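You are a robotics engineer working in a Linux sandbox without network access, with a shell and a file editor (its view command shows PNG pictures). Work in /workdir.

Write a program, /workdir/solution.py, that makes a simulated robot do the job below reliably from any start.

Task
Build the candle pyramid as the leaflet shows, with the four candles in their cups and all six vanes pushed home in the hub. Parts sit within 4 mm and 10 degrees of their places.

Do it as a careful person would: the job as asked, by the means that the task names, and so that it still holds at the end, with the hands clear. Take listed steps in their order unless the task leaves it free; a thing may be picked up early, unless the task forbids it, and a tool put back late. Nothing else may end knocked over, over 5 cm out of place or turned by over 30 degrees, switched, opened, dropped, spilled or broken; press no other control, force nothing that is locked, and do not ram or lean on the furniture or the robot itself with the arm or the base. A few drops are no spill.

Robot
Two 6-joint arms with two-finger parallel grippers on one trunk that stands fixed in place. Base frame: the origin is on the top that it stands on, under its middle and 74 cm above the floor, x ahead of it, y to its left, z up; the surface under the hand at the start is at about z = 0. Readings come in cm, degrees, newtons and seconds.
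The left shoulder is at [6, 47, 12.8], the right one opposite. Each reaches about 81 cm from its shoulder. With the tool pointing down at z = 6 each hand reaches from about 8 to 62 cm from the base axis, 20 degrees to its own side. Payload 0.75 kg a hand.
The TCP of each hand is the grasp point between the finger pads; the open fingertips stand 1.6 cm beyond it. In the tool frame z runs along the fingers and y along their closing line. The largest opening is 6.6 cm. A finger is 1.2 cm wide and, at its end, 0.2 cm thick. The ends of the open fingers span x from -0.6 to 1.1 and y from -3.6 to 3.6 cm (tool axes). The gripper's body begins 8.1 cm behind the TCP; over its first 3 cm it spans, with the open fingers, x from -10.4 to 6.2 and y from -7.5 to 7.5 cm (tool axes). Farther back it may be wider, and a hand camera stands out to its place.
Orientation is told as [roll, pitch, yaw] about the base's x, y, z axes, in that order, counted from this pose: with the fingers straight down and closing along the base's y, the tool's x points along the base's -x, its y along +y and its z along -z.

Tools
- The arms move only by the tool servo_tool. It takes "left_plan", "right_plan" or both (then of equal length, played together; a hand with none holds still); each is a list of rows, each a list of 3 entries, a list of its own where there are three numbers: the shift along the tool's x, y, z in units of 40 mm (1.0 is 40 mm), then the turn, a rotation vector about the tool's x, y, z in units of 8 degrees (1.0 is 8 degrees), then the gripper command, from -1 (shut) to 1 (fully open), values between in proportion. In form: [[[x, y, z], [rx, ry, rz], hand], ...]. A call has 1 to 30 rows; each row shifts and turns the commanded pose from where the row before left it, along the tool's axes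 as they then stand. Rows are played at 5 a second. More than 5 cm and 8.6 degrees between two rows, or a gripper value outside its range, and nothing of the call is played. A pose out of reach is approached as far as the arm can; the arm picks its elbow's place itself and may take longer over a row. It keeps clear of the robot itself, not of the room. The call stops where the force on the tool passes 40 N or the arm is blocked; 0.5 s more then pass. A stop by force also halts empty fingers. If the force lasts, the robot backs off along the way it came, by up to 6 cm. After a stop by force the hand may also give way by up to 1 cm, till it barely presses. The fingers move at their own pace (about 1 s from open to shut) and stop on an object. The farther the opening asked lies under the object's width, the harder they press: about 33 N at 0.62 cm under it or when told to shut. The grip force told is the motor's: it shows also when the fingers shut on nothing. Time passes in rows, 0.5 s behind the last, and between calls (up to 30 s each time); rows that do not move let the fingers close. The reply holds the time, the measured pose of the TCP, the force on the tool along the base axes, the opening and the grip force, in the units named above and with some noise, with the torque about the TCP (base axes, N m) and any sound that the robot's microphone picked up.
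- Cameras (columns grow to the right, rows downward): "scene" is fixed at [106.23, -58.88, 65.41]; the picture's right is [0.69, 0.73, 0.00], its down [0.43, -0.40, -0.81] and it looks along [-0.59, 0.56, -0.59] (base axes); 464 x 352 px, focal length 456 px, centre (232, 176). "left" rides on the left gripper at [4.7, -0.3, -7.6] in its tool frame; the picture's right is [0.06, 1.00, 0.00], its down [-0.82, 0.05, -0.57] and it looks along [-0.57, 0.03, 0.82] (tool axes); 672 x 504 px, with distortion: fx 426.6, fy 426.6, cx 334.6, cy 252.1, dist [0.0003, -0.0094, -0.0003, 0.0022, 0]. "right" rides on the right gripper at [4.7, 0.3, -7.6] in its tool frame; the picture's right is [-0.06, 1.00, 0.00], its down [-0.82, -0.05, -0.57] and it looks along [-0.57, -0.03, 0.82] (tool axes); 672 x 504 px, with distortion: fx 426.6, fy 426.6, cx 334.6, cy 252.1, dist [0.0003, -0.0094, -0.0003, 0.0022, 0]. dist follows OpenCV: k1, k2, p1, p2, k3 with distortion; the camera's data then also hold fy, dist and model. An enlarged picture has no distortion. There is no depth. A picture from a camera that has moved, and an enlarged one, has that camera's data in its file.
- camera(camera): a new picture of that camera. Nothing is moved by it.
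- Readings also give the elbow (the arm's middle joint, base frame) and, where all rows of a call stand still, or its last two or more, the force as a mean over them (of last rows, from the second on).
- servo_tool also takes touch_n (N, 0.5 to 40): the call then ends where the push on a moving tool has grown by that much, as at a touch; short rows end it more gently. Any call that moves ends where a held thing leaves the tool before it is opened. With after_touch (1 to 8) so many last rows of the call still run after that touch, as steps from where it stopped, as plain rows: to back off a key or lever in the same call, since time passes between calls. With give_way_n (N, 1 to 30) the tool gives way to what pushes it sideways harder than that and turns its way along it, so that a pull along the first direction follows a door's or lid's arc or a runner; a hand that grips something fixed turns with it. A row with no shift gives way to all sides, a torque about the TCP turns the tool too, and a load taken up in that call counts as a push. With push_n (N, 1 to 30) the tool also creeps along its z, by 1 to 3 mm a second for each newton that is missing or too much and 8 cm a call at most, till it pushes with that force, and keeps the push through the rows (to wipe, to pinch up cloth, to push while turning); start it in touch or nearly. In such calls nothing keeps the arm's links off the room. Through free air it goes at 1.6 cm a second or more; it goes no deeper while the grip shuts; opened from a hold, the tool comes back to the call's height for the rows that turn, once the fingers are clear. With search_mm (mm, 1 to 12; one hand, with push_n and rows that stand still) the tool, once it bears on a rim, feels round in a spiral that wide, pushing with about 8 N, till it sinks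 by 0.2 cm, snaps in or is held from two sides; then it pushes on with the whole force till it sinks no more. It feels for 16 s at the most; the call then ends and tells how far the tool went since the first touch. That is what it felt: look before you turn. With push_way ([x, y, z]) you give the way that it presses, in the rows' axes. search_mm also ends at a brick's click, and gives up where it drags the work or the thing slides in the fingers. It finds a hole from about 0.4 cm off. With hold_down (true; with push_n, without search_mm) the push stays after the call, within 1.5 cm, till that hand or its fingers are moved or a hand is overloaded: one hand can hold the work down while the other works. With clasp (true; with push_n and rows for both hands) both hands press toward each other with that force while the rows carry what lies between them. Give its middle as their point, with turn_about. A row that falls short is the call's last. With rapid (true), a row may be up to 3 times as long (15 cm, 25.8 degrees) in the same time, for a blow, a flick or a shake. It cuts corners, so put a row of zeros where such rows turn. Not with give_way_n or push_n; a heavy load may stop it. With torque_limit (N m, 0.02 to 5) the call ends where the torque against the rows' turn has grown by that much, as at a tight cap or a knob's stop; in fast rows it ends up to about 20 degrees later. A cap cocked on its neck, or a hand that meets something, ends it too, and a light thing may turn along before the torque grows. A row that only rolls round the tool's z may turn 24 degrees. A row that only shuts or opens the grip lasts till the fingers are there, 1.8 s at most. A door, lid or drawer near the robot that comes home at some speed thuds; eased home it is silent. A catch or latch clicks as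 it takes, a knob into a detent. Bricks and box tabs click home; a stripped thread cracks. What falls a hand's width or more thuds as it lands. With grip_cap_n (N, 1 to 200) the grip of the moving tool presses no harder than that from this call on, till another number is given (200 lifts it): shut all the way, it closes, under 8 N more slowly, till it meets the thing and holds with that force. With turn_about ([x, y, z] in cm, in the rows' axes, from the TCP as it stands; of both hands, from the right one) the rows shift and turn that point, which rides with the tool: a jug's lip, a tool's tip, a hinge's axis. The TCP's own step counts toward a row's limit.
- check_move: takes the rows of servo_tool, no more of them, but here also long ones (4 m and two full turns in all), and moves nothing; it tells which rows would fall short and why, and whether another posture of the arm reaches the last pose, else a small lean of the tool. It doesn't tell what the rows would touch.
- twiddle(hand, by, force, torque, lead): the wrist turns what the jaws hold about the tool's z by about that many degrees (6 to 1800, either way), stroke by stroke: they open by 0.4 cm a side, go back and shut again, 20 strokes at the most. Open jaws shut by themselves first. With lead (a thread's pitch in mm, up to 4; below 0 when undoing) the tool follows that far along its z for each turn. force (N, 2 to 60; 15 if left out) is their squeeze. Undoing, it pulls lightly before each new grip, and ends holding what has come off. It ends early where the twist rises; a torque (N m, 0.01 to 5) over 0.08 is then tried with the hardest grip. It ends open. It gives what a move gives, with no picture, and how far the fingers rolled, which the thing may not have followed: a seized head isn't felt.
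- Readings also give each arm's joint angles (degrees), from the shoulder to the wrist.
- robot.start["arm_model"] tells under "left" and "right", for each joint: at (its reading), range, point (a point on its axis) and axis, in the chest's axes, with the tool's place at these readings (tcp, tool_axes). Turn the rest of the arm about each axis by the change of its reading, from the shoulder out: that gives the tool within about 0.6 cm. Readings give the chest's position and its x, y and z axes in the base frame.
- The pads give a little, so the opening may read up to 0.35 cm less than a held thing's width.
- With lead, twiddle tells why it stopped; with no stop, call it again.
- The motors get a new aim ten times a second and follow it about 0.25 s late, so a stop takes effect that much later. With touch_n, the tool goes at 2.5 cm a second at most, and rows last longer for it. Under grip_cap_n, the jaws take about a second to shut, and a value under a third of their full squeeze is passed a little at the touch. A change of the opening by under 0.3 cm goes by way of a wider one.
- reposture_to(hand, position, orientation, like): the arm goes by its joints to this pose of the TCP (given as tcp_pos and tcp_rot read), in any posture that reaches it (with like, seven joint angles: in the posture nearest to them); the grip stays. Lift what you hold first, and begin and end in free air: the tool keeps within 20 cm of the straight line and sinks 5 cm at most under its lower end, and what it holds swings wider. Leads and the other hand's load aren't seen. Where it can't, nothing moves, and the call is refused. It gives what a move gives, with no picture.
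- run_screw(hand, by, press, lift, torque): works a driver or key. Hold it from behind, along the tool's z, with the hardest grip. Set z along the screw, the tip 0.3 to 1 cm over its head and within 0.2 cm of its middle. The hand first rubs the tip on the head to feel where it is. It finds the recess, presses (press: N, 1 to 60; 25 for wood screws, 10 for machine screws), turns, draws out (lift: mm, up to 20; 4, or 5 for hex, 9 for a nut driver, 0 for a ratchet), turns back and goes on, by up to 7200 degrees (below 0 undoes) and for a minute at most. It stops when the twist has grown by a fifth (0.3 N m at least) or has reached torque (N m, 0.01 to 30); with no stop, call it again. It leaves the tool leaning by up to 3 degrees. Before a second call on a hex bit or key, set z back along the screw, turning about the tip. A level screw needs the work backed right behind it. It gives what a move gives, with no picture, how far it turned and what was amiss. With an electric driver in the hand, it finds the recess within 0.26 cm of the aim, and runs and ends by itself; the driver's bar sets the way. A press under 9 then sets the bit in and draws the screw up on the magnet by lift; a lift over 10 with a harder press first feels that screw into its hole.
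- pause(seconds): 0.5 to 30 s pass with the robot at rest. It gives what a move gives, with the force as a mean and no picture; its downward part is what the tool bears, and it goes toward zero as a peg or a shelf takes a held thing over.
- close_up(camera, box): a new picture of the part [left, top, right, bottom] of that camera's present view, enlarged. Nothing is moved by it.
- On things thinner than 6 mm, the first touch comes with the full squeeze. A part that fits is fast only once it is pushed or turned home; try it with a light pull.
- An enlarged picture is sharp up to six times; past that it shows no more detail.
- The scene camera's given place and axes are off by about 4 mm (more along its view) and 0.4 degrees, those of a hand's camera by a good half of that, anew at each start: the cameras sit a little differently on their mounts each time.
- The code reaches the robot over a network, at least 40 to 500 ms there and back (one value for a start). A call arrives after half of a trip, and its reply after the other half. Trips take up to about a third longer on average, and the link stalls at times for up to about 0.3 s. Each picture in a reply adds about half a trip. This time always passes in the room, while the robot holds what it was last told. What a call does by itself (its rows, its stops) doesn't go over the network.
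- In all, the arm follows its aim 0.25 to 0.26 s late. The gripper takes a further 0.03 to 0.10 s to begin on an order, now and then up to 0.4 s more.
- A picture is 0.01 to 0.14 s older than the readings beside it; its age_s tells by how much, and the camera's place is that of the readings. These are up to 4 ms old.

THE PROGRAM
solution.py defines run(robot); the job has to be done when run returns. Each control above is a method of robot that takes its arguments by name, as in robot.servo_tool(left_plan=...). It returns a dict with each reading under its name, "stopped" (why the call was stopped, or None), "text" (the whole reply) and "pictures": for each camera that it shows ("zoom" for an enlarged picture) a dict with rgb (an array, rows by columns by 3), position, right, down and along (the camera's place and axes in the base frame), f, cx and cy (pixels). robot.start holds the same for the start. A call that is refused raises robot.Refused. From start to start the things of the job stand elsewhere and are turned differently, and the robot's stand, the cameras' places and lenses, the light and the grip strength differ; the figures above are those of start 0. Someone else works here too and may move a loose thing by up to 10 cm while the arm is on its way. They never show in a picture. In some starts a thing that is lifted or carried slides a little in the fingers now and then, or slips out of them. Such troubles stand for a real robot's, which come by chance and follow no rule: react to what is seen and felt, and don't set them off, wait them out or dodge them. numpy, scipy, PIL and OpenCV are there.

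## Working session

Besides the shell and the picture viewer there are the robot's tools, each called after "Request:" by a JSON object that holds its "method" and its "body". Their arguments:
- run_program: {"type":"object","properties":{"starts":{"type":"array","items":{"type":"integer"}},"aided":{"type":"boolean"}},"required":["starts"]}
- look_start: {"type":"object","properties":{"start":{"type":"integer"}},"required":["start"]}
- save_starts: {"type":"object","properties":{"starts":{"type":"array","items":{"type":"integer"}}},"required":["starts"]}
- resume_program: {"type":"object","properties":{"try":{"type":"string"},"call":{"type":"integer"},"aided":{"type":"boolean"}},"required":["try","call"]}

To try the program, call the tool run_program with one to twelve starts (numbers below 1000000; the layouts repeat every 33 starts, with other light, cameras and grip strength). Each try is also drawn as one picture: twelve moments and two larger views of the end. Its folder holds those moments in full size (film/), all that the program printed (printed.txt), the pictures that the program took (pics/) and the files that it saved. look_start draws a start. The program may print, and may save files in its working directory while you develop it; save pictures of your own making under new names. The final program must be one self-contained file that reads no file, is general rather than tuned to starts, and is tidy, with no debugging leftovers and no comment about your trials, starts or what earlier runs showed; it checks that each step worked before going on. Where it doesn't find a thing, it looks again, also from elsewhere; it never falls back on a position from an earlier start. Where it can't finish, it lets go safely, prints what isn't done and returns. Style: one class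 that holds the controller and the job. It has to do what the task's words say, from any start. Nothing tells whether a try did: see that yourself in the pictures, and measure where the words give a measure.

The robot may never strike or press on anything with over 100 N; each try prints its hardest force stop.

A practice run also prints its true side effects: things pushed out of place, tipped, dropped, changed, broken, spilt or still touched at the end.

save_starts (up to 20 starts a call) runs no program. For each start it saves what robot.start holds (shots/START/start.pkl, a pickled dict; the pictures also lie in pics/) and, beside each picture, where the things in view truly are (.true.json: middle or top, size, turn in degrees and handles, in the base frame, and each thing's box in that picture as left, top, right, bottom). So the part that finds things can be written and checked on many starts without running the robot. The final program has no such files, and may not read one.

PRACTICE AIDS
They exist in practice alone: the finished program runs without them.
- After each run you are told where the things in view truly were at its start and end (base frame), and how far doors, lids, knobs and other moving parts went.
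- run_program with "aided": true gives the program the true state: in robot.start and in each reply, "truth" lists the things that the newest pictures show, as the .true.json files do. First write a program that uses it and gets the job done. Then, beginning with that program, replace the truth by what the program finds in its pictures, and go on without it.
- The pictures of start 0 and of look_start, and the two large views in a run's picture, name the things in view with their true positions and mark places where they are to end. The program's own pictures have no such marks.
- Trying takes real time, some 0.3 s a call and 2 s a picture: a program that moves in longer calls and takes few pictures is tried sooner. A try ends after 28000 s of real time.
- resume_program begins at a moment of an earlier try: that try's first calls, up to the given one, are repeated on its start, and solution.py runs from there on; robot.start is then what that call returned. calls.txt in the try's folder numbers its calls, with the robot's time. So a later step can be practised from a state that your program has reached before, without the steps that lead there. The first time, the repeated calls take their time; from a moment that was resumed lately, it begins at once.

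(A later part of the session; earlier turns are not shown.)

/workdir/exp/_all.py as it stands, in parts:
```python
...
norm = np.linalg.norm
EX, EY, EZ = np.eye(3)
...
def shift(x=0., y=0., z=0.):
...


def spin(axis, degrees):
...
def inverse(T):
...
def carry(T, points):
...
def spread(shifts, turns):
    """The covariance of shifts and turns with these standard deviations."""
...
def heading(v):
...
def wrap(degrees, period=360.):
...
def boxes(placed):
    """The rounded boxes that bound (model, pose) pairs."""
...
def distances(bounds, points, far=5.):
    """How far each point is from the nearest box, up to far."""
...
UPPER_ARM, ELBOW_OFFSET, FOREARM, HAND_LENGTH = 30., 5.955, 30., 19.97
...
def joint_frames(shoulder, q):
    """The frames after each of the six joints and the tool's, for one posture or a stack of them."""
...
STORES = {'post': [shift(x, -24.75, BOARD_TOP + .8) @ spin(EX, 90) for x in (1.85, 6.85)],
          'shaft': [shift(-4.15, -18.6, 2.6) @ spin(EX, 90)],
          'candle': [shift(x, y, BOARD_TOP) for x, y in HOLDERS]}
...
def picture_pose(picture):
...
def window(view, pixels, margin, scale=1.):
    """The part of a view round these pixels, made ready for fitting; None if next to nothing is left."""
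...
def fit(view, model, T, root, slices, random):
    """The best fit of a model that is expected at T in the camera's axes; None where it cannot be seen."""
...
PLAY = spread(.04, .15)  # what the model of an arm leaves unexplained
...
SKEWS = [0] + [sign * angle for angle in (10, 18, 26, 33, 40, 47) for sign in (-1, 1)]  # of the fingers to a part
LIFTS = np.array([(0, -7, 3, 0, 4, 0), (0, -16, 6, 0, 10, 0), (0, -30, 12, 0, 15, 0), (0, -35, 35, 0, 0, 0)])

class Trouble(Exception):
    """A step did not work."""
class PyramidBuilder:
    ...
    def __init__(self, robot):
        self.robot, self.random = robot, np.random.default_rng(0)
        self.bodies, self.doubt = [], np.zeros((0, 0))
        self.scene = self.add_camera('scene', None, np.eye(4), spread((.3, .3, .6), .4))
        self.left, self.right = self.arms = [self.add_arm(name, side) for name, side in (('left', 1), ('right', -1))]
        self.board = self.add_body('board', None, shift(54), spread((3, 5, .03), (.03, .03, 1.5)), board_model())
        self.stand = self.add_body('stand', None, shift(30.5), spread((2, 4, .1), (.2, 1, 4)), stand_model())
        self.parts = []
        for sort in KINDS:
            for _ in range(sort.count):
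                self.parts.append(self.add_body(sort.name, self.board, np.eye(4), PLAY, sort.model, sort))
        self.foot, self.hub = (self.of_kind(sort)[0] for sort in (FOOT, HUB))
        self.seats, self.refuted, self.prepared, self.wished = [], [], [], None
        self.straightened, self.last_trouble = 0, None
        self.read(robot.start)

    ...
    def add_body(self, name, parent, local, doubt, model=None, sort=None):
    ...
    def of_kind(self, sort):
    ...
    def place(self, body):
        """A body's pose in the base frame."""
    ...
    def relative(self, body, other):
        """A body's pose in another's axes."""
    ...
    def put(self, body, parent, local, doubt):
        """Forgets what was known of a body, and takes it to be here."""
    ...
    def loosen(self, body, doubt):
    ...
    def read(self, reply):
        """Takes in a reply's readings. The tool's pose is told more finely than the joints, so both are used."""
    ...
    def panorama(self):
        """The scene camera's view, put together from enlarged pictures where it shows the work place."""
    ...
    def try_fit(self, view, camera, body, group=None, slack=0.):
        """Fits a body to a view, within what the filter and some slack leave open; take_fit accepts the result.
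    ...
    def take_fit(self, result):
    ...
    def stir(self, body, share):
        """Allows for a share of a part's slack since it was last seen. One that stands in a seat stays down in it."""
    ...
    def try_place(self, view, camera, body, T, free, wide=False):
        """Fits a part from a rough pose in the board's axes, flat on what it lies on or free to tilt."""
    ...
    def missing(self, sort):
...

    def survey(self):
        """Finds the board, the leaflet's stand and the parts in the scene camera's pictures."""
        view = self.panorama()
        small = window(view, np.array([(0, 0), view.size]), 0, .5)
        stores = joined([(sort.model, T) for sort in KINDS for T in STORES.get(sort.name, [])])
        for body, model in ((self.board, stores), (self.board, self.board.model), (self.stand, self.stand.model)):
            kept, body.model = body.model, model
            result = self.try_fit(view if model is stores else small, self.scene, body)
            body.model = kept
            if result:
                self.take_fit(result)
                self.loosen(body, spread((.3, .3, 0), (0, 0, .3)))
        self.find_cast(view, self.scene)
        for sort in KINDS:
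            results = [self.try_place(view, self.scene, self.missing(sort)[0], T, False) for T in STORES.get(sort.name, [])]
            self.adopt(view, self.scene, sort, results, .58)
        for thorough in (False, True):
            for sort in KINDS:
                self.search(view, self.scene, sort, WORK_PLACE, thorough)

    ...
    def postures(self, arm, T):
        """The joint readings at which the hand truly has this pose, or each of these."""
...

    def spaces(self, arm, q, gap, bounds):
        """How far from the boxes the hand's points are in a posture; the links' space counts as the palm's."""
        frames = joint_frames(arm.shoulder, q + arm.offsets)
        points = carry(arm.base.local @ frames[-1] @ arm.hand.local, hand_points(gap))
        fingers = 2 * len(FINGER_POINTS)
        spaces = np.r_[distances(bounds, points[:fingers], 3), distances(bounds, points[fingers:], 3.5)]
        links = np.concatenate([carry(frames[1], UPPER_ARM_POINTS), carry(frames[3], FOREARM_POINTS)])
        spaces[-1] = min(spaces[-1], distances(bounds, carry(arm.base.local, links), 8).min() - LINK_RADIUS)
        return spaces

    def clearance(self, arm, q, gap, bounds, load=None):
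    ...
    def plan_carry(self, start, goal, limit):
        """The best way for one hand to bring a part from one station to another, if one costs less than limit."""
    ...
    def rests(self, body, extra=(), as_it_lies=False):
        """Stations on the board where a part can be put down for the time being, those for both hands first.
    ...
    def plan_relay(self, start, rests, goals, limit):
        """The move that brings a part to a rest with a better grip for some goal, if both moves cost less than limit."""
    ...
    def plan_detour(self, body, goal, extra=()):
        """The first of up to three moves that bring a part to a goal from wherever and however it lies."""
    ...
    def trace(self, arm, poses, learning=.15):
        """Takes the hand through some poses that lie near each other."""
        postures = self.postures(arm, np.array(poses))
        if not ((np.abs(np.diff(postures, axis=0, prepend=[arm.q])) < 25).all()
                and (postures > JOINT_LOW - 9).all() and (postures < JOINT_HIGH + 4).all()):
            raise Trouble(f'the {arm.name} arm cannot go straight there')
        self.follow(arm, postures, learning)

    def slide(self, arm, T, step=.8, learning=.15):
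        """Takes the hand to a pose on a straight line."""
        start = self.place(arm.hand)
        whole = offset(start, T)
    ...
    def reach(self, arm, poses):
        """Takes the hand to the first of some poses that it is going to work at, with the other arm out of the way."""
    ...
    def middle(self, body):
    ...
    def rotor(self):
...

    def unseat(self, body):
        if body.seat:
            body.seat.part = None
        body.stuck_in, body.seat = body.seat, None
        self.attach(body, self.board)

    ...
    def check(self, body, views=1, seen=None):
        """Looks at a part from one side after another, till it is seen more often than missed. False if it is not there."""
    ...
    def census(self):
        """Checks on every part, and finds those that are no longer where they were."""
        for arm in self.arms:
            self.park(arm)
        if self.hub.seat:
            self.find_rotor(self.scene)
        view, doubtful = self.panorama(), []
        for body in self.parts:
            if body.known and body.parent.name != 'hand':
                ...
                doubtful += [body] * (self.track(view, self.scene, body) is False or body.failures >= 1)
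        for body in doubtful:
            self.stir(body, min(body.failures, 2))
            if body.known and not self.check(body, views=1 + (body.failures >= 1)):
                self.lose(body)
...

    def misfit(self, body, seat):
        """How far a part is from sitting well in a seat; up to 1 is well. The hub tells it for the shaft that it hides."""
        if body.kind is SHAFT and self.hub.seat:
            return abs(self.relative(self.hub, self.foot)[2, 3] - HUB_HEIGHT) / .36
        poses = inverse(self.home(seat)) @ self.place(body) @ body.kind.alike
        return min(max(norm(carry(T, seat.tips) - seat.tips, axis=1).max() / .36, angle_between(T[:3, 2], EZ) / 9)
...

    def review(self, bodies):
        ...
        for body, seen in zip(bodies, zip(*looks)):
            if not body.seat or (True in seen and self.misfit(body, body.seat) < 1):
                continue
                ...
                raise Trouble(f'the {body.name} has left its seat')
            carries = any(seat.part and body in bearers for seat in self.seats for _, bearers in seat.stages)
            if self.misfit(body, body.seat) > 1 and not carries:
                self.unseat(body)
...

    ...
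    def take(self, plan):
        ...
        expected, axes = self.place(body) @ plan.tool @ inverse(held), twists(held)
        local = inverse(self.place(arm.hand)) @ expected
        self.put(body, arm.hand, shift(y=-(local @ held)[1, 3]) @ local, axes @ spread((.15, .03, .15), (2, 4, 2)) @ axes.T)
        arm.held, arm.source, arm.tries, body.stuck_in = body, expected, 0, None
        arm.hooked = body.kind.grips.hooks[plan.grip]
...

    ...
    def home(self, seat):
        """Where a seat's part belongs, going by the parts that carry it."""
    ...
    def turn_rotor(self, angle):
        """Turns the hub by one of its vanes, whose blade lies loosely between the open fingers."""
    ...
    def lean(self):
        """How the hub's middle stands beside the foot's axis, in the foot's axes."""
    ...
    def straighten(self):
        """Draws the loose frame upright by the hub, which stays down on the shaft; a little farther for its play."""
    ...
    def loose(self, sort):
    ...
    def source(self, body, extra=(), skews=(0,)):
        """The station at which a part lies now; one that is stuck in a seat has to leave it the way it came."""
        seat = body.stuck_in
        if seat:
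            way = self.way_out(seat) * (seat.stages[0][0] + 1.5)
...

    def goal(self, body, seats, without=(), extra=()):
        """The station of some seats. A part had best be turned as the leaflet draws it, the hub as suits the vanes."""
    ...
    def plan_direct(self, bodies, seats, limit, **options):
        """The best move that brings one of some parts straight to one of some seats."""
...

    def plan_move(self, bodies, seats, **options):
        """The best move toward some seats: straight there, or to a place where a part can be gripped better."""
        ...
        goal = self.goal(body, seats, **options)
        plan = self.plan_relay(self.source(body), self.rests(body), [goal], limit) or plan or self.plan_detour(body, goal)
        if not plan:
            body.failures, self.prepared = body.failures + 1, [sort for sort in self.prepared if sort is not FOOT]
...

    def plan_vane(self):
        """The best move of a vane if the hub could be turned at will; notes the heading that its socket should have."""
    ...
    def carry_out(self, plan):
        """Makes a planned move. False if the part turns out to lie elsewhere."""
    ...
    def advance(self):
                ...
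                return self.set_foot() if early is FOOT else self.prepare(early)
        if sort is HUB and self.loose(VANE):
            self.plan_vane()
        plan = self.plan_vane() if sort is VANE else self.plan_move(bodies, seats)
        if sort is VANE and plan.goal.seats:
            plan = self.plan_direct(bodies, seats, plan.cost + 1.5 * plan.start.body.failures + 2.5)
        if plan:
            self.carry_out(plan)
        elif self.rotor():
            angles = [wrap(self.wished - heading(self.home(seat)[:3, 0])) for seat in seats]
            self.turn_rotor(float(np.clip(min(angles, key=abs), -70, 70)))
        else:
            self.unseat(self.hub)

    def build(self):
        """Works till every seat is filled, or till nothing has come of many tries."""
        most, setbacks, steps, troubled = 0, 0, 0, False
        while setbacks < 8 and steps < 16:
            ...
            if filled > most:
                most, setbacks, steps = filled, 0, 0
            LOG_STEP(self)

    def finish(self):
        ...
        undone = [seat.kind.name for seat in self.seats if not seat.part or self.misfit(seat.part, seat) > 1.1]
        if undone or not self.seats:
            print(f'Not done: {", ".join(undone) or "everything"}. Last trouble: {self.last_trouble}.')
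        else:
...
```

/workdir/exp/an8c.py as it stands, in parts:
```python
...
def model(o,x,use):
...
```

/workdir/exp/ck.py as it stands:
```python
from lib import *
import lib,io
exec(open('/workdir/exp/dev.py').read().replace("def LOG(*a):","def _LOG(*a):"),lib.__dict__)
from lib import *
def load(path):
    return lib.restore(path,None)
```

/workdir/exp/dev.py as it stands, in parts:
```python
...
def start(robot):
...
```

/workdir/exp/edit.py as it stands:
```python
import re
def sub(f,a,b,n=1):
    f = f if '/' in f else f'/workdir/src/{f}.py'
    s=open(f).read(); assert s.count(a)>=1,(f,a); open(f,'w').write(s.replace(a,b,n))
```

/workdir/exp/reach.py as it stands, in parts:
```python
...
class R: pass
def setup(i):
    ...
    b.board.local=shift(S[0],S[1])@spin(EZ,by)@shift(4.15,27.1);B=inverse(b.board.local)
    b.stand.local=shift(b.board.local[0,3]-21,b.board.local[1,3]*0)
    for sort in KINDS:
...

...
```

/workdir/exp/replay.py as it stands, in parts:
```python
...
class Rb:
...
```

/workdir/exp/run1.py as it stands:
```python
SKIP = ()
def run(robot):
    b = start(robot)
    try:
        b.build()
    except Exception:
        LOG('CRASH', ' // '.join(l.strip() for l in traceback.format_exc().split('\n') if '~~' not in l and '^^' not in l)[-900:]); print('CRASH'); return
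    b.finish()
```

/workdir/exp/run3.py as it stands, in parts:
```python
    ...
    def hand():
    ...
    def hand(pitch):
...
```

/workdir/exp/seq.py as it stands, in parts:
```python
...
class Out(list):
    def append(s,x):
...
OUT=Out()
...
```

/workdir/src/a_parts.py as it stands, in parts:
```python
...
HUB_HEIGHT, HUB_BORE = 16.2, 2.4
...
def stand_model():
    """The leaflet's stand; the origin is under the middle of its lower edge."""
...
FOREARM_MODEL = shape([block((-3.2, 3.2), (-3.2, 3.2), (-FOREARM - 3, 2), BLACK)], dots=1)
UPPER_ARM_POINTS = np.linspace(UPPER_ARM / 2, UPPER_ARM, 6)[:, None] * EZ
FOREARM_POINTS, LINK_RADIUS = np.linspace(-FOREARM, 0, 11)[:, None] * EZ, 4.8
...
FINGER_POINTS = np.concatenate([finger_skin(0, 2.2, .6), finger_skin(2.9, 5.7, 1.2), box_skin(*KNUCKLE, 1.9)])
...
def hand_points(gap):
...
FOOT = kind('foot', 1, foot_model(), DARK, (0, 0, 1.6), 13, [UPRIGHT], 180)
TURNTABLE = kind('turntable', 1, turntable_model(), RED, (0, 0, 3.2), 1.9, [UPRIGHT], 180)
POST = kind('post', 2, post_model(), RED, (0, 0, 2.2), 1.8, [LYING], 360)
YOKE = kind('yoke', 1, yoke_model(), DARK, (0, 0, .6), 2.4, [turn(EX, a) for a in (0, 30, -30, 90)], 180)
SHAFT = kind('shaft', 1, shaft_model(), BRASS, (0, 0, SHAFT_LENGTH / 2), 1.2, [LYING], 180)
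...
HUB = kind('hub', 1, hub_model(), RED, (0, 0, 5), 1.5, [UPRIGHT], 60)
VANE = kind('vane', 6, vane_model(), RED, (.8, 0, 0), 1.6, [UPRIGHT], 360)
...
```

```bash
cd /workdir && cp -r src src_v3 && grep -n "HAND_ROOM\|^KINDS\|least" src/a_parts.py && cat > /tmp/e2.py <<'EOF'
exec(open('/workdir/exp/edit.py').read())
# stand
sub('d_state', "self.stand = self.add_body('stand', None, shift(30.5), spread((2, 4, .1), (.2, 1, 4)), stand_model())",
    "self.stand = self.add_body('stand', None, shift(31), PLAY, stand_model())")
sub('e_look', '''        for body, model in ((self.board, stores), (self.board, self.board.model), (self.stand, self.stand.model)):
            kept, body.model = body.model, model
            result = self.try_fit(view if model is stores else small, self.scene, body)
            body.model = kept
            if result:
                self.take_fit(result)
                self.loosen(body, spread((.3, .3, 0), (0, 0, .3)))
''', '''        for self.board.model, shown in ((stores, view), (self.board.model, small)):
            result = self.try_fit(shown, self.scene, self.board)
            if result:
                self.take_fit(result)
                self.loosen(self.board, spread((.3, .3, 0), (0, 0, .3)))
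        self.find_stand(small)
''')
sub('e_look', '''    def survey(self):''', '''    def find_stand(self, view):
        """Fits the leaflet's stand from several places along the board, as its panels look much like its rim."""
        def fit_from(T):
            self.put(self.stand, None, T, spread((2.5, 2.5, .1), (.2, 1, 5)))
            return self.try_fit(view, self.scene, self.stand)

        best = max(filter(None, (fit_from(shift(31, y)) for y in range(-16, 21, 4))), key=lambda fit: fit.score, default=None)
        T = best and self.place(self.scene) @ best.pose
        result = best and fit_from(shift(*T[:2, 3]) @ spin(EZ, heading(T[:3, 0])))
        if not result or result.score < .45:
            raise Trouble("the leaflet's stand is not to be found")
        self.take_fit(result)

    def survey(self):''')
# elbow
sub('a_parts', "UPPER_ARM_POINTS = np.linspace(UPPER_ARM / 2, UPPER_ARM, 6)[:, None] * EZ",
    "UPPER_ARM_POINTS = np.array([*product([0], [0], range(15, 28, 3)), *product((0, ELBOW_OFFSET), (-2, 2), [UPPER_ARM])])")
sub('f_plan', '''    def spaces(self, arm, q, gap, bounds):
        """How far from the boxes the hand's points are in a posture; the links' space counts as the palm's."""
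        frames = joint_frames(arm.shoulder, q + arm.offsets)
        points = carry(arm.base.local @ frames[-1] @ arm.hand.local, hand_points(gap))
        fingers = 2 * len(FINGER_POINTS)
        spaces = np.r_[distances(bounds, points[:fingers], 3), distances(bounds, points[fingers:], 3.5)]
        links = np.concatenate([carry(frames[1], UPPER_ARM_POINTS), carry(frames[3], FOREARM_POINTS)])
        spaces[-1] = min(spaces[-1], distances(bounds, carry(arm.base.local, links), 8).min() - LINK_RADIUS)
        return spaces
''', '''    def spaces(self, arm, q, gap, bounds, farther=.6):
        """How far from the boxes the hand's points are in a posture. The links' space counts as the palm's, less
        what the elbow would sink if the arm had to stretch a little farther."""
        frames = [arm.base.local @ T for T in joint_frames(arm.shoulder, q + arm.offsets)]
        points, fingers = carry(frames[-1] @ arm.hand.local, hand_points(gap)), 2 * len(FINGER_POINTS)
        spaces = np.r_[distances(bounds, points[:fingers], 3), distances(bounds, points[fingers:], 3.5)]
        links = distances(bounds, np.r_[carry(frames[1], UPPER_ARM_POINTS), carry(frames[3], FOREARM_POINTS)], 11)
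        links[:len(UPPER_ARM_POINTS)] -= farther / 2 / np.tan(np.radians(max(q[2] - 11, 12) / 2))
        spaces[-1] = min(spaces[-1], links.min() - LINK_RADIUS)
        return spaces
''')
sub('g_move', '''            raise Trouble(f'the {arm.name} arm cannot go straight there')
''', '''            raise Trouble(f'the {arm.name} arm cannot go straight there')
        stand = boxes([(self.stand.model, self.place(self.stand))])
        now, then = (self.spaces(arm, q, arm.gap, stand, 0).min() for q in (arm.q, postures[-1]))
        if then < min(now, 0):
            raise Trouble(f"the {arm.name} arm would touch the leaflet's stand")
''')
# pinned parts
sub('h_find', '''    def unseat(self, body):''', '''    def pinned(self, body):
        """Whether a part of the frame is kept in its seat by a later one."""
        return bool(body.seat) and any(sort is body.kind and self.of_kind(later)[0].seat for sort, later in PINS)

    def unseat(self, body):''')
sub('h_find', '''        for body in doubtful:
            self.stir(body, min(body.failures, 2))
            if body.known and not self.check(body, views=1 + (body.failures >= 1)):''',
'''        for body in sorted(reversed(doubtful), key=lambda body: body is not self.foot):
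            self.stir(body, min(body.failures, 2))
            if body.known and not self.pinned(body) and not self.check(body, views=1 + (body.failures >= 1)):''')
sub('h_find', '''        """How far a part is from sitting well in a seat; up to 1 is well. The hub tells it for the shaft that it hides."""
        if body.kind is SHAFT and self.hub.seat:
            return abs(self.relative(self.hub, self.foot)[2, 3] - HUB_HEIGHT) / .36
''', '''        """How far a part is from sitting well in a seat; up to 1 is well. Of the hub and what is pinned only the
        height counts, and the hub tells it for the shaft that it hides."""
        if self.pinned(body) or (body.seat and body is self.hub):
            body = self.hub if body.kind is SHAFT else body
            return abs(self.middle(body)[2] - carry(self.home(body.seat), body.model.middle)[2]) / .36
''')
sub('h_find', '''            if not body.seat or (True in seen and self.misfit(body, body.seat) < 1):''',
    '''            if not body.seat or self.pinned(body) or (True in seen and self.misfit(body, body.seat) < 1):''')
sub('h_find', '''            carries = any(seat.part and body in bearers for seat in self.seats for _, bearers in seat.stages)
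            if self.misfit(body, body.seat) > 1 and not carries:''', '''            if self.misfit(body, body.seat) > 1 and not (body is self.hub and self.rotor()):''')
sub('d_state', '''LIFTS = np.array''', '''PINS = (TURNTABLE, SHAFT), (POST, YOKE), (YOKE, SHAFT), (SHAFT, HUB)  # the latter keeps the former in its seat
LIFTS = np.array''')
# swap
sub('j_job', '''        """The station at which a part lies now; one that is stuck in a seat has to leave it the way it came."""
        seat = body.stuck_in
''', '''        """The station at which a part lies now; one that is in a seat has to leave it the way it came."""
        seat = body.seat or body.stuck_in
''')
sub('j_job', '''    def plan_move(self, bodies, seats, **options):''', '''    def plan_swap(self, bodies, seat):
        """The next move by way of another seat of the kind, which serves as a rest that both hands get at."""
        for other in self.seats:
            if other.kind is seat.kind is not VANE and other is not seat:
                guests = [other.part] if other.part else []
                first = self.plan_direct(bodies, [other], 14., without=guests)
                if first and self.plan_carry(first.goal, self.goal(first.start.body, [seat], guests), 14.):
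                    return self.plan_direct(guests, [seat], 20.) if guests else first

    def plan_move(self, bodies, seats, **options):''')
sub('j_job', '''        plan = self.plan_relay(self.source(body), self.rests(body), [goal], limit) or plan or self.plan_detour(body, goal)
''', '''        plan = (self.plan_relay(self.source(body), self.rests(body), [goal], limit) or plan
                or self.plan_swap(bodies, seats[0]) or self.plan_detour(body, goal))
''')
sub('i_hand', '''        local = inverse(self.place(arm.hand)) @ expected
''', '''        local = inverse(self.place(arm.hand)) @ expected
        self.unseat(body)
''')
# vanes
sub('j_job', '''        if sort is HUB and self.loose(VANE):
            self.plan_vane()
        plan = self.plan_vane() if sort is VANE else self.plan_move(bodies, seats)
        if sort is VANE and plan.goal.seats:
            plan = self.plan_direct(bodies, seats, plan.cost + 1.5 * plan.start.body.failures + 2.5)
        if plan:
            self.carry_out(plan)
        elif self.rotor():
            angles = [wrap(self.wished - heading(self.home(seat)[:3, 0])) for seat in seats]
            self.turn_rotor(float(np.clip(min(angles, key=abs), -70, 70)))
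        else:
            self.unseat(self.hub)
''', '''        if sort is HUB and self.loose(VANE):
            self.plan_vane()
        return self.next_vane(bodies, seats) if sort is VANE else self.carry_out(self.plan_move(bodies, seats))

    def next_vane(self, bodies, seats):
        """Moves a vane, or first brings an empty socket to where a hand gets at it."""
        plan = self.plan_vane()
        if plan.goal.seats:
            plan = self.plan_direct(bodies, seats, plan.cost + 1.5 * plan.start.body.failures + 2.5)
        angle = min((wrap(self.wished - heading(self.home(seat)[:3, 0])) for seat in seats), key=abs)
        if not plan and abs(angle) > 6:
            return self.turn_rotor(float(np.clip(angle, -70, 70))) if self.rotor() else self.unseat(self.hub)
        if norm(self.lean()) > (1.2 if plan else .4) and not self.straightened:
            return self.straighten()
        return self.carry_out(plan or self.plan_move(bodies, seats))
''')
sub('j_job', '''                most, setbacks, steps = filled, 0, 0''', '''                most, setbacks, steps, self.straightened = filled, 0, 0, 0''')
sub('j_job', '''        if undone or not self.seats:
''', '''        undone += ['setting the frame upright'] * (bool(self.hub.seat) and norm(self.lean()) > .5)
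        if undone or not self.seats:
''')
sub('/workdir/exp/reach.py', "b.stand.local=shift(b.board.local[0,3]-21,b.board.local[1,3]*0)", "x,y,a=pickle.load(open('/workdir/exp/stands.pkl','rb'))[i];b.stand.local=shift(x,y)@spin(EZ,a)")
EOF
python3 /tmp/e2.py && ./build.sh exp/run1.py && cd exp && cat > t27.py <<'EOF'
from replay import *
for D in sorted(glob.glob('../runs/03[123]_start*')):
    s=int(D.split('start')[1]); b=load(sorted(glob.glob(D+'/ck_*'))[0]); old=b.stand.local[:2,3]
    b.robot=Rb(D,1); view=b.panorama(); small=window(view,np.array([(0,0),view.size]),0,.5)
    b.find_stand(small); f=b.try_fit(small,b.scene,b.stand)
    print(s,s%33,old,b.stand.local[:3,3],round(heading(b.stand.local[:3,0])),pickle.load(open('stands.pkl','rb'))[s%33],round(f.score,2))
EOF
python3 t27.py
```

```text
153:HAND_ROOM = np.r_[np.tile(np.interp(FINGER_POINTS[:, 2], (-4, 0), (.25, .06)), 2), np.full(len(PALM_POINTS), .4)]
191:KINDS = FOOT, TURNTABLE, POST, YOKE, SHAFT, CANDLE, HUB, VANE
248:    grips = Record(**dict(zip(('poses', 'middles', 'widths', 'gaps', 'costs', 'hooks'), columns)), least=1)
built
34 1 [28.38  3.21] [28.49  3.24  0.08] 3 [29.0, 4.0, 3] 0.85
35 2 [35.55  3.7 ] [35.66  3.69  0.06] -2 [35.3, 3.2, -1] 0.95
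41 8 [31.73  7.03] [31.66  7.15  0.03] -6 [30.2, 6.6, -6] 0.83
53 20 [33.85 10.77] [34.03 10.76  0.08] 6 [35.2, 11.0, 8] 0.87
59 26 [28.03  5.99] [28.05  6.11  0.08] 5 [28.5, 5.8, 5] 0.93
60 27 [33.53 -3.24] [33.6  -3.29  0.08] 1 [33.4, -2.2, 1] 0.94
61 28 [37.78 -2.77] [37.89 -2.86  0.05] 0 [37.4, -2.6, 0] 0.96
71 5 [32.03  9.72] [32.12  9.8   0.05] -3 [31.0, 11.3, -3] 0.94
90 24 [30.85 -1.24] [30.88 -1.22  0.04] -2 [30.0, -1.0, -2] 0.88
96 30 [31.05 -0.88] [31.12 -0.81  0.02] -7 [30.6, 0.4, -7] 0.94
37 4 [29.88  9.14] [29.79  9.16  0.03] -7 [29.4, 9.0, -7] 0.84
39 6 [28.84  4.72] [28.8   4.75  0.03] 6 [29.1, 4.4, 5] 0.95Traceback (most recent call last):
  File "/workdir/exp/t27.py", line 4, in <module>
    b.robot=Rb(D,1); view=b.panorama(); small=window(view,np.array([(0,0),view.size]),0,.5)
                          ~~~~~~~~~~^^
  File "/workdir/exp/_all.py", line 1273, in panorama
    reply = self.robot.close_up(camera='scene', box=np.r_[corner, corner + tile].tolist())
  File "/workdir/exp/replay.py", line 12, in close_up
    n=s.names.pop(0);assert 'zoom' in n,n
                            ^^^^^^^^^^^
AssertionError: 018_left
```

```bash
cd /workdir && python3 - <<'EOF'
exec(open('/workdir/exp/edit.py').read())
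sub('e_look', '''            results = [self.try_place(view, self.scene, self.missing(sort)[0], T, False) for T in STORES.get(sort.name, [])]
''', '''            results = [self.try_place(view, self.scene, body, T, False)
                       for body in self.missing(sort)[:1] for T in STORES.get(sort.name, [])]
''')
sub('/workdir/exp/t27.py', "b.robot=Rb(D,1); view=b.panorama();", "b.robot=Rb(D,1); kept=b.board.local; b.board.local=shift(54); sc=b.scene.local; b.scene.local=picture_pose(pic(D+'/pics/000_scene')); view=b.panorama(); b.board.local=kept; b.scene.local=sc;")
EOF
cd exp; python3 t27.py | tail -22
```

```text
42 9 [28.59  5.56] [28.57  5.57  0.04] -2 [28.3, 6.5, -2] 0.95
44 11 [28.75 -5.23] [28.84 -5.24  0.03] -7 [28.7, -5.0, -7] 0.81
45 12 [36.95  5.94] [37.    5.97  0.05] -2 [36.7, 5.2, -2] 0.93
46 13 [31.37  7.95] [31.4   7.95  0.09] 4 [31.7, 6.9, 3] 0.94
48 15 [ 31.55 -10.03] [ 31.64 -10.05   0.07] -5 [30.3, -10.0, -6] 0.91
49 16 [30.39  0.04] [30.49  0.04  0.06] 4 [30.4, -1.3, 5] 0.9
50 17 [30.15  6.57] [30.14  6.54  0.07] -5 [29.9, 7.0, -5] 0.92
60 27 [33.88 -3.18] [33.94 -3.23  0.08] 1 [33.4, -2.2, 1] 0.95
61 28 [37.99 -2.87] [38.09 -2.91  0.05] 1 [37.4, -2.6, 0] 0.95
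96 30 [30.8  -0.74] [30.85 -0.7   0.03] -7 [30.6, 0.4, -7] 0.94
47 14 [31.85 13.18] [31.79 13.82  0.06] 2 [31.9, 14.5, 2] 0.95
51 18 [29.12  2.2 ] [29.18  2.22  0.05] -8 [30.2, 2.1, -8] 0.93
55 22 [32.65  0.78] [32.64 11.47  0.11] 0 [32.0, 10.5, 2] 0.81
56 23 [28.94  0.  ] [29.   -0.02  0.09] 4 [27.2, 0.7, 4] 0.9
58 25 [29.02  1.01] [28.92  1.    0.04] -7 [28.6, 1.1, -7] 0.88
62 29 [28.    3.67] [27.99  3.71  0.04] -5 [28.3, 3.7, -5] 0.93
64 31 [30.39 -4.66] [30.41 -4.63  0.03] -5 [29.4, -5.0, -5] 0.87
65 32 [29.86 -5.65] [29.76 -5.67  0.04] -11 [30.4, -5.4, -11] 0.94
81 15 [ 31.22 -10.05] [31.26 -9.98  0.02] -5 [30.3, -10.0, -6] 0.76
86 20 [33.9  10.09] [33.99 10.1   0.07] 9 [35.2, 11.0, 8] 0.94
92 26 [28.47  6.03] [28.52  6.07  0.11] 5 [28.5, 5.8, 5] 0.93
94 28 [38.3  -3.41] [38.38 -3.48  0.1 ] 1 [37.4, -2.6, 0] 0.91
```

```bash
cd /workdir/exp; cat > t28.py <<'EOF'
import sys; sys.argv=['x']
exec(open('seq.py').read())
import ck
os.chdir('/workdir/exp')
b=ck.load(sorted(glob.glob('../runs/033_start94/ck_0301*'))[0]); b.__class__=Ideal; b.robot=R(); b.robot.Refused=Trouble; t0=time.time()
b.prepared.append(FOOT)
for p in b.parts: p.failures=0
b.build(); print(' '.join(OUT), time.time()-t0)
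EOF
(python3 t28.py > t28.out 2>&1 &); sed -n 150,160p ../src/a_parts.py; time python3 seq.py 14 20 22 2>&1 | tail; cat t28.out
```

```text
# Points that stand for the gripper when it is checked against other things, and the room that each of them wants.
FINGER_POINTS = np.concatenate([finger_skin(0, 2.2, .6), finger_skin(2.9, 5.7, 1.2), box_skin(*KNUCKLE, 1.9)])
PALM_POINTS = np.concatenate([box_skin(*box, 2.3) for box in PALM])
HAND_ROOM = np.r_[np.tile(np.interp(FINGER_POINTS[:, 2], (-4, 0), (.25, .06)), 2), np.full(len(PALM_POINTS), .4)]


def inner_balls(xs, ys, zs):
    """A few balls (middle, radius) inside a box, grown by the room that the palm wants."""
    radius = min(high - low for low, high in (xs, ys, zs)) / 2
    steps = [np.linspace(low + radius, high - radius, int((high - low) / radius / 2 + .7)) for low, high in (xs, ys, zs)]
    return np.stack(np.meshgrid(*steps, radius + .35), -1).reshape(-1, 4)
14 tuR0 poR2 poR2 yoR5k18 shR3 caR0> caL3 caR1 caR2 caR0 huR1 vaL0 vaL1 -60 vaL0 -60 vaL1 -60 vaL0 -60 vaL0 73s 137MB 
20 foot+8 0.0 tuR1 poR2 poR2 yoR8k-40 shR3 caR1> caL3 caR0 caR1 caR0 huR1 vaL1 +60 vaL1 +60 vaL1 +60 vaL1 +60 vaL2 +60 vaL3 102s 147MB 
22 tuR2 poR2 poR2 yoL6k33 shR3 caR1> caL2 caR1> caL2 caR0 caR0 huR1 vaL0 vaL0 vaL1 +70 vaL0 +70 vaL0 +70 vaL0 121s 153MB 
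Traceback (most recent call last):
  File "/workdir/exp/t28.py", line 8, in <module>
    b.build(); print(' '.join(OUT), time.time()-t0)
    ~~~~~~~^^
  File "/workdir/exp/_all.py", line 2514, in build
    self.advance()
    ~~~~~~~~~~~~^^
  File "/workdir/exp/_all.py", line 2489, in advance
    return self.next_vane(bodies, seats) if sort is VANE else self.carry_out(self.plan_move(bodies, seats))
                                                              ~~~~~~~~~~~~~~^^^^^^^^^^^^^^^^^^^^^^^^^^^^^^^
  File "/workdir/exp/_all.py", line 2448, in carry_out
    if not self.take(plan):
           ~~~~~~~~~^^^^^^
  File "<string>", line 37, in take
  File "/workdir/exp/_all.py", line 2057, in take
    if not self.grasp(plan, GRIP_FORCE.get(body.name, 200)):
           ~~~~~~~~~~^^^^^^^^^^^^^^^^^^^^^^^^^^^^^^^^^^^^^^
  File "/workdir/exp/_all.py", line 2047, in grasp
    LOG('gripped', body.name, arm.gap, grips.widths[plan.grip], self.reply[arm.name + '_finger_force'], plan.start.skews[plan.first])
                                                                ~~~~~~~~~~^^^^^^^^^^^^^^^^^^^^^^^^^^^^
TypeError: 'NoneType' object is not subscriptable
real	4m57.976s
user	4m54.922s
sys	0m2.402s
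```

```bash
cd /workdir/exp; sed -i 's/^b.prepared.append(FOOT)/b.prepared.append(FOOT); import collections; b.reply=collections.defaultdict(float)/' t28.py
(python3 t28.py > t28.out 2>&1; python3 seq.py 1 3 5 7 9 11 13 15 17 19 21 23 25 27 > seqA.out 2>&1) &
python3 seq.py 28 30 32 29 31 0 2 4 6 8 10 12 16 18 24 26 > seqB.out 2>&1; wait; cat t28.out seqA.out seqB.out
```

```text
Still running in the background as job /tmp/bash_jobs.1000/5e997480df2b (pid 11238).
```

```bash
cd /workdir; cat > exp/t29.py <<'EOF'
import glob,re,sys
for f in sorted(glob.glob('runs/03[23]_start*/log.txt')):
    L=open(f).read().split('\n'); out=[];n=0;kind=''
    for l in L:
        if ' peck ' in l: n+=1; kind=l.split('peck ')[1][:2]
        if '] in [' in l and n: out.append(f'{kind}{n}' if n>1+(kind=='sh') else ''); n=0
        if 'not go in' in l: out.append(f'{kind}{n}!'); n=0
    print(f[5:16],' '.join(filter(None,out)))
EOF
python3 exp/t29.py; awk -F'[][ ]' '$2>=505 && $2<=610' runs/033_start55/log.txt | grep "peck\|seen\|TROUBLE\|TRUTH\|gripped\| in \[" | cut -c1-200
```

```text
032_start37 po2 va4 va4
032_start39 va2 va2 va5 va4 va4
032_start42 po4 va5 va6 va2 va2
032_start44 po2 ca2 va3 va2 va3 va4
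032_start45 va3 va3 va3
032_start46 ca2 va3 va7 va2 va3 va3 va3
032_start48 
032_start49 ca2 va2 va8! va2
032_start50 va2 va2 va8! va3 va6 va3
032_start60 ca2 va2 va2 va2 va3 va2
032_start61 
032_start96 sh4 ca2 va2 va2 va3 va3
033_start47 po3 va2 va3 va8! va2 va8
033_start51 va2 va3 va2 va3 va4
033_start55 po2 ca2 ca2 va8! va6 va2 va4 va2
033_start56 po2 po2 yo2 ca2 va2 va3 va2 va2 va2 va4
033_start58 va6 va3 va5 va8! va3
033_start62 yo2 va4 va3 va3 va3
033_start64 va3 va2 va4 va2 va2
033_start65 po2 va4 va2 va3 va2
033_start81 ca3 va7 va2
033_start86 po3 va2 va4
033_start92 ca2 va8! va4 va2
033_start94 po3
[510 929s] TRUTH hub [44.4, 7.1, 20.6] t1 d[ 0.   -0.03  0.  ] | vane [36.8, 5.9, 22.7] t80 d[-0.01  0.01 -0.02] | 
[512 933s] peck vane 1.3 [0.81 0.03] [-6.0, 6.1, -2.2]
[515 933s] TRUTH hub [44.8, 7.1, 20.6] t2 d[ 0.04 -0.02  0.  ] | vane [37.8, 6.2, 21.8] t81 d[-0.08 -0.    0.06] | 
[515 933s] seen [1.24 0.15]
[521 943s] TRUTH hub [44.3, 7.0, 20.6] t1 d[0.12 0.06 0.02] | vane [36.7, 5.9, 22.7] t80 d[-0.04  0.03  0.01] | 
[523 947s] peck vane 1.3 [0.87 0.08] [-6.6, 4.6, -2.0]
[526 947s] TRUTH hub [45.0, 7.0, 20.6] t2 d[-0.03 -0.02 -0.01] | vane [37.8, 6.1, 21.7] t82 d[-0.11 -0.02  0.01] | 
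[526 947s] seen [1.38 0.24]
[532 957s] TRUTH hub [44.2, 7.0, 20.6] t0 d[0.11 0.05 0.01] | vane [37.1, 5.6, 21.9] t82 d[-0.06  0.06  0.05] | 
[534 960s] peck vane 1.3 [0.78 0.03] [-7.2, 5.4, -3.5]
[537 960s] TRUTH hub [44.8, 7.1, 20.6] t2 d[ 0.01 -0.03 -0.  ] | vane [37.7, 6.0, 21.7] t82 d[-0.04  0.01  0.05] | 
[537 960s] seen [1.28 0.17]
[543 970s] TRUTH hub [44.4, 6.9, 20.6] t1 d[0.08 0.07 0.01] | vane [36.8, 6.0, 22.6] t80 d[-0.04 -0.01  0.06] | 
[545 974s] peck vane 1.3 [0.83 0.05] [-5.9, 5.4, -2.0]
[548 974s] TRUTH hub [45.0, 7.0, 20.6] t2 d[ 0.02 -0.04 -0.01] | vane [37.9, 5.9, 21.7] t81 d[-0.07  0.04  0.08] | 
[548 974s] seen [1.31 0.17]
[554 984s] TRUTH hub [44.2, 7.0, 20.6] t0 d[0.08 0.02 0.03] | vane [37.0, 5.6, 22.3] t79 d[-0.    0.09  0.1 ] | 
[556 988s] peck vane 1.3 [0.79 0.11] [-5.9, 6.1, -3.1]
[559 988s] TRUTH hub [44.9, 6.9, 20.6] t2 d[ 0.03  0.03 -0.01] | vane [37.7, 5.8, 21.6] t82 d[-0.02  0.02 -0.01] | 
[559 988s] seen [1.35 0.33]
[565 998s] TRUTH hub [44.3, 6.9, 20.6] t1 d[0.13 0.08 0.02] | vane [36.9, 5.7, 22.5] t80 d[ 0.04 -0.01  0.08] | 
[567 1003s] peck vane 1.3 [0.8  0.13] [-7.5, 5.4, -3.0]
[570 1003s] TRUTH hub [44.9, 7.0, 20.6] t2 d[ 0.07 -0.06 -0.  ] | vane [37.8, 5.7, 21.7] t82 d[-0.01  0.05  0.05] | 
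[570 1003s] seen [1.32 0.16]
[571 1007s] TROUBLE the vane does not go in
[591 1037s] TRUTH hub [44.2, 7.0, 20.6] t0 d[0.06 0.06 0.01] | vane [35.9, 5.2, 21.8] t83 d[-0.   -0.04 -0.01] | 
[594 1042s] peck vane 1.3 [0.81 0.06] [-3.3, 3.0, -1.6]
[597 1042s] TRUTH hub [44.8, 7.1, 20.6] t2 d[-0.02 -0.02  0.  ] | vane [37.7, 5.8, 21.7] t82 d[-0.07  0.03 -0.  ] | 
[597 1042s] seen [1.3  0.22]
[603 1052s] TRUTH hub [44.2, 7.0, 20.6] t0 d[0.1  0.05 0.  ] | vane [36.8, 5.5, 22.6] t80 d[-0.    0.04 -0.02] | 
[605 1056s] peck vane 1.3 [0.71 0.04] [-5.7, 4.0, -3.6]
[608 1056s] TRUTH hub [44.9, 7.0, 20.6] t2 d[-0.02  0.05  0.  ] | vane [37.8, 5.8, 21.7] t82 d[-0.06 -0.01  0.01] | 
[608 1056s] seen [1.29 0.22]
```

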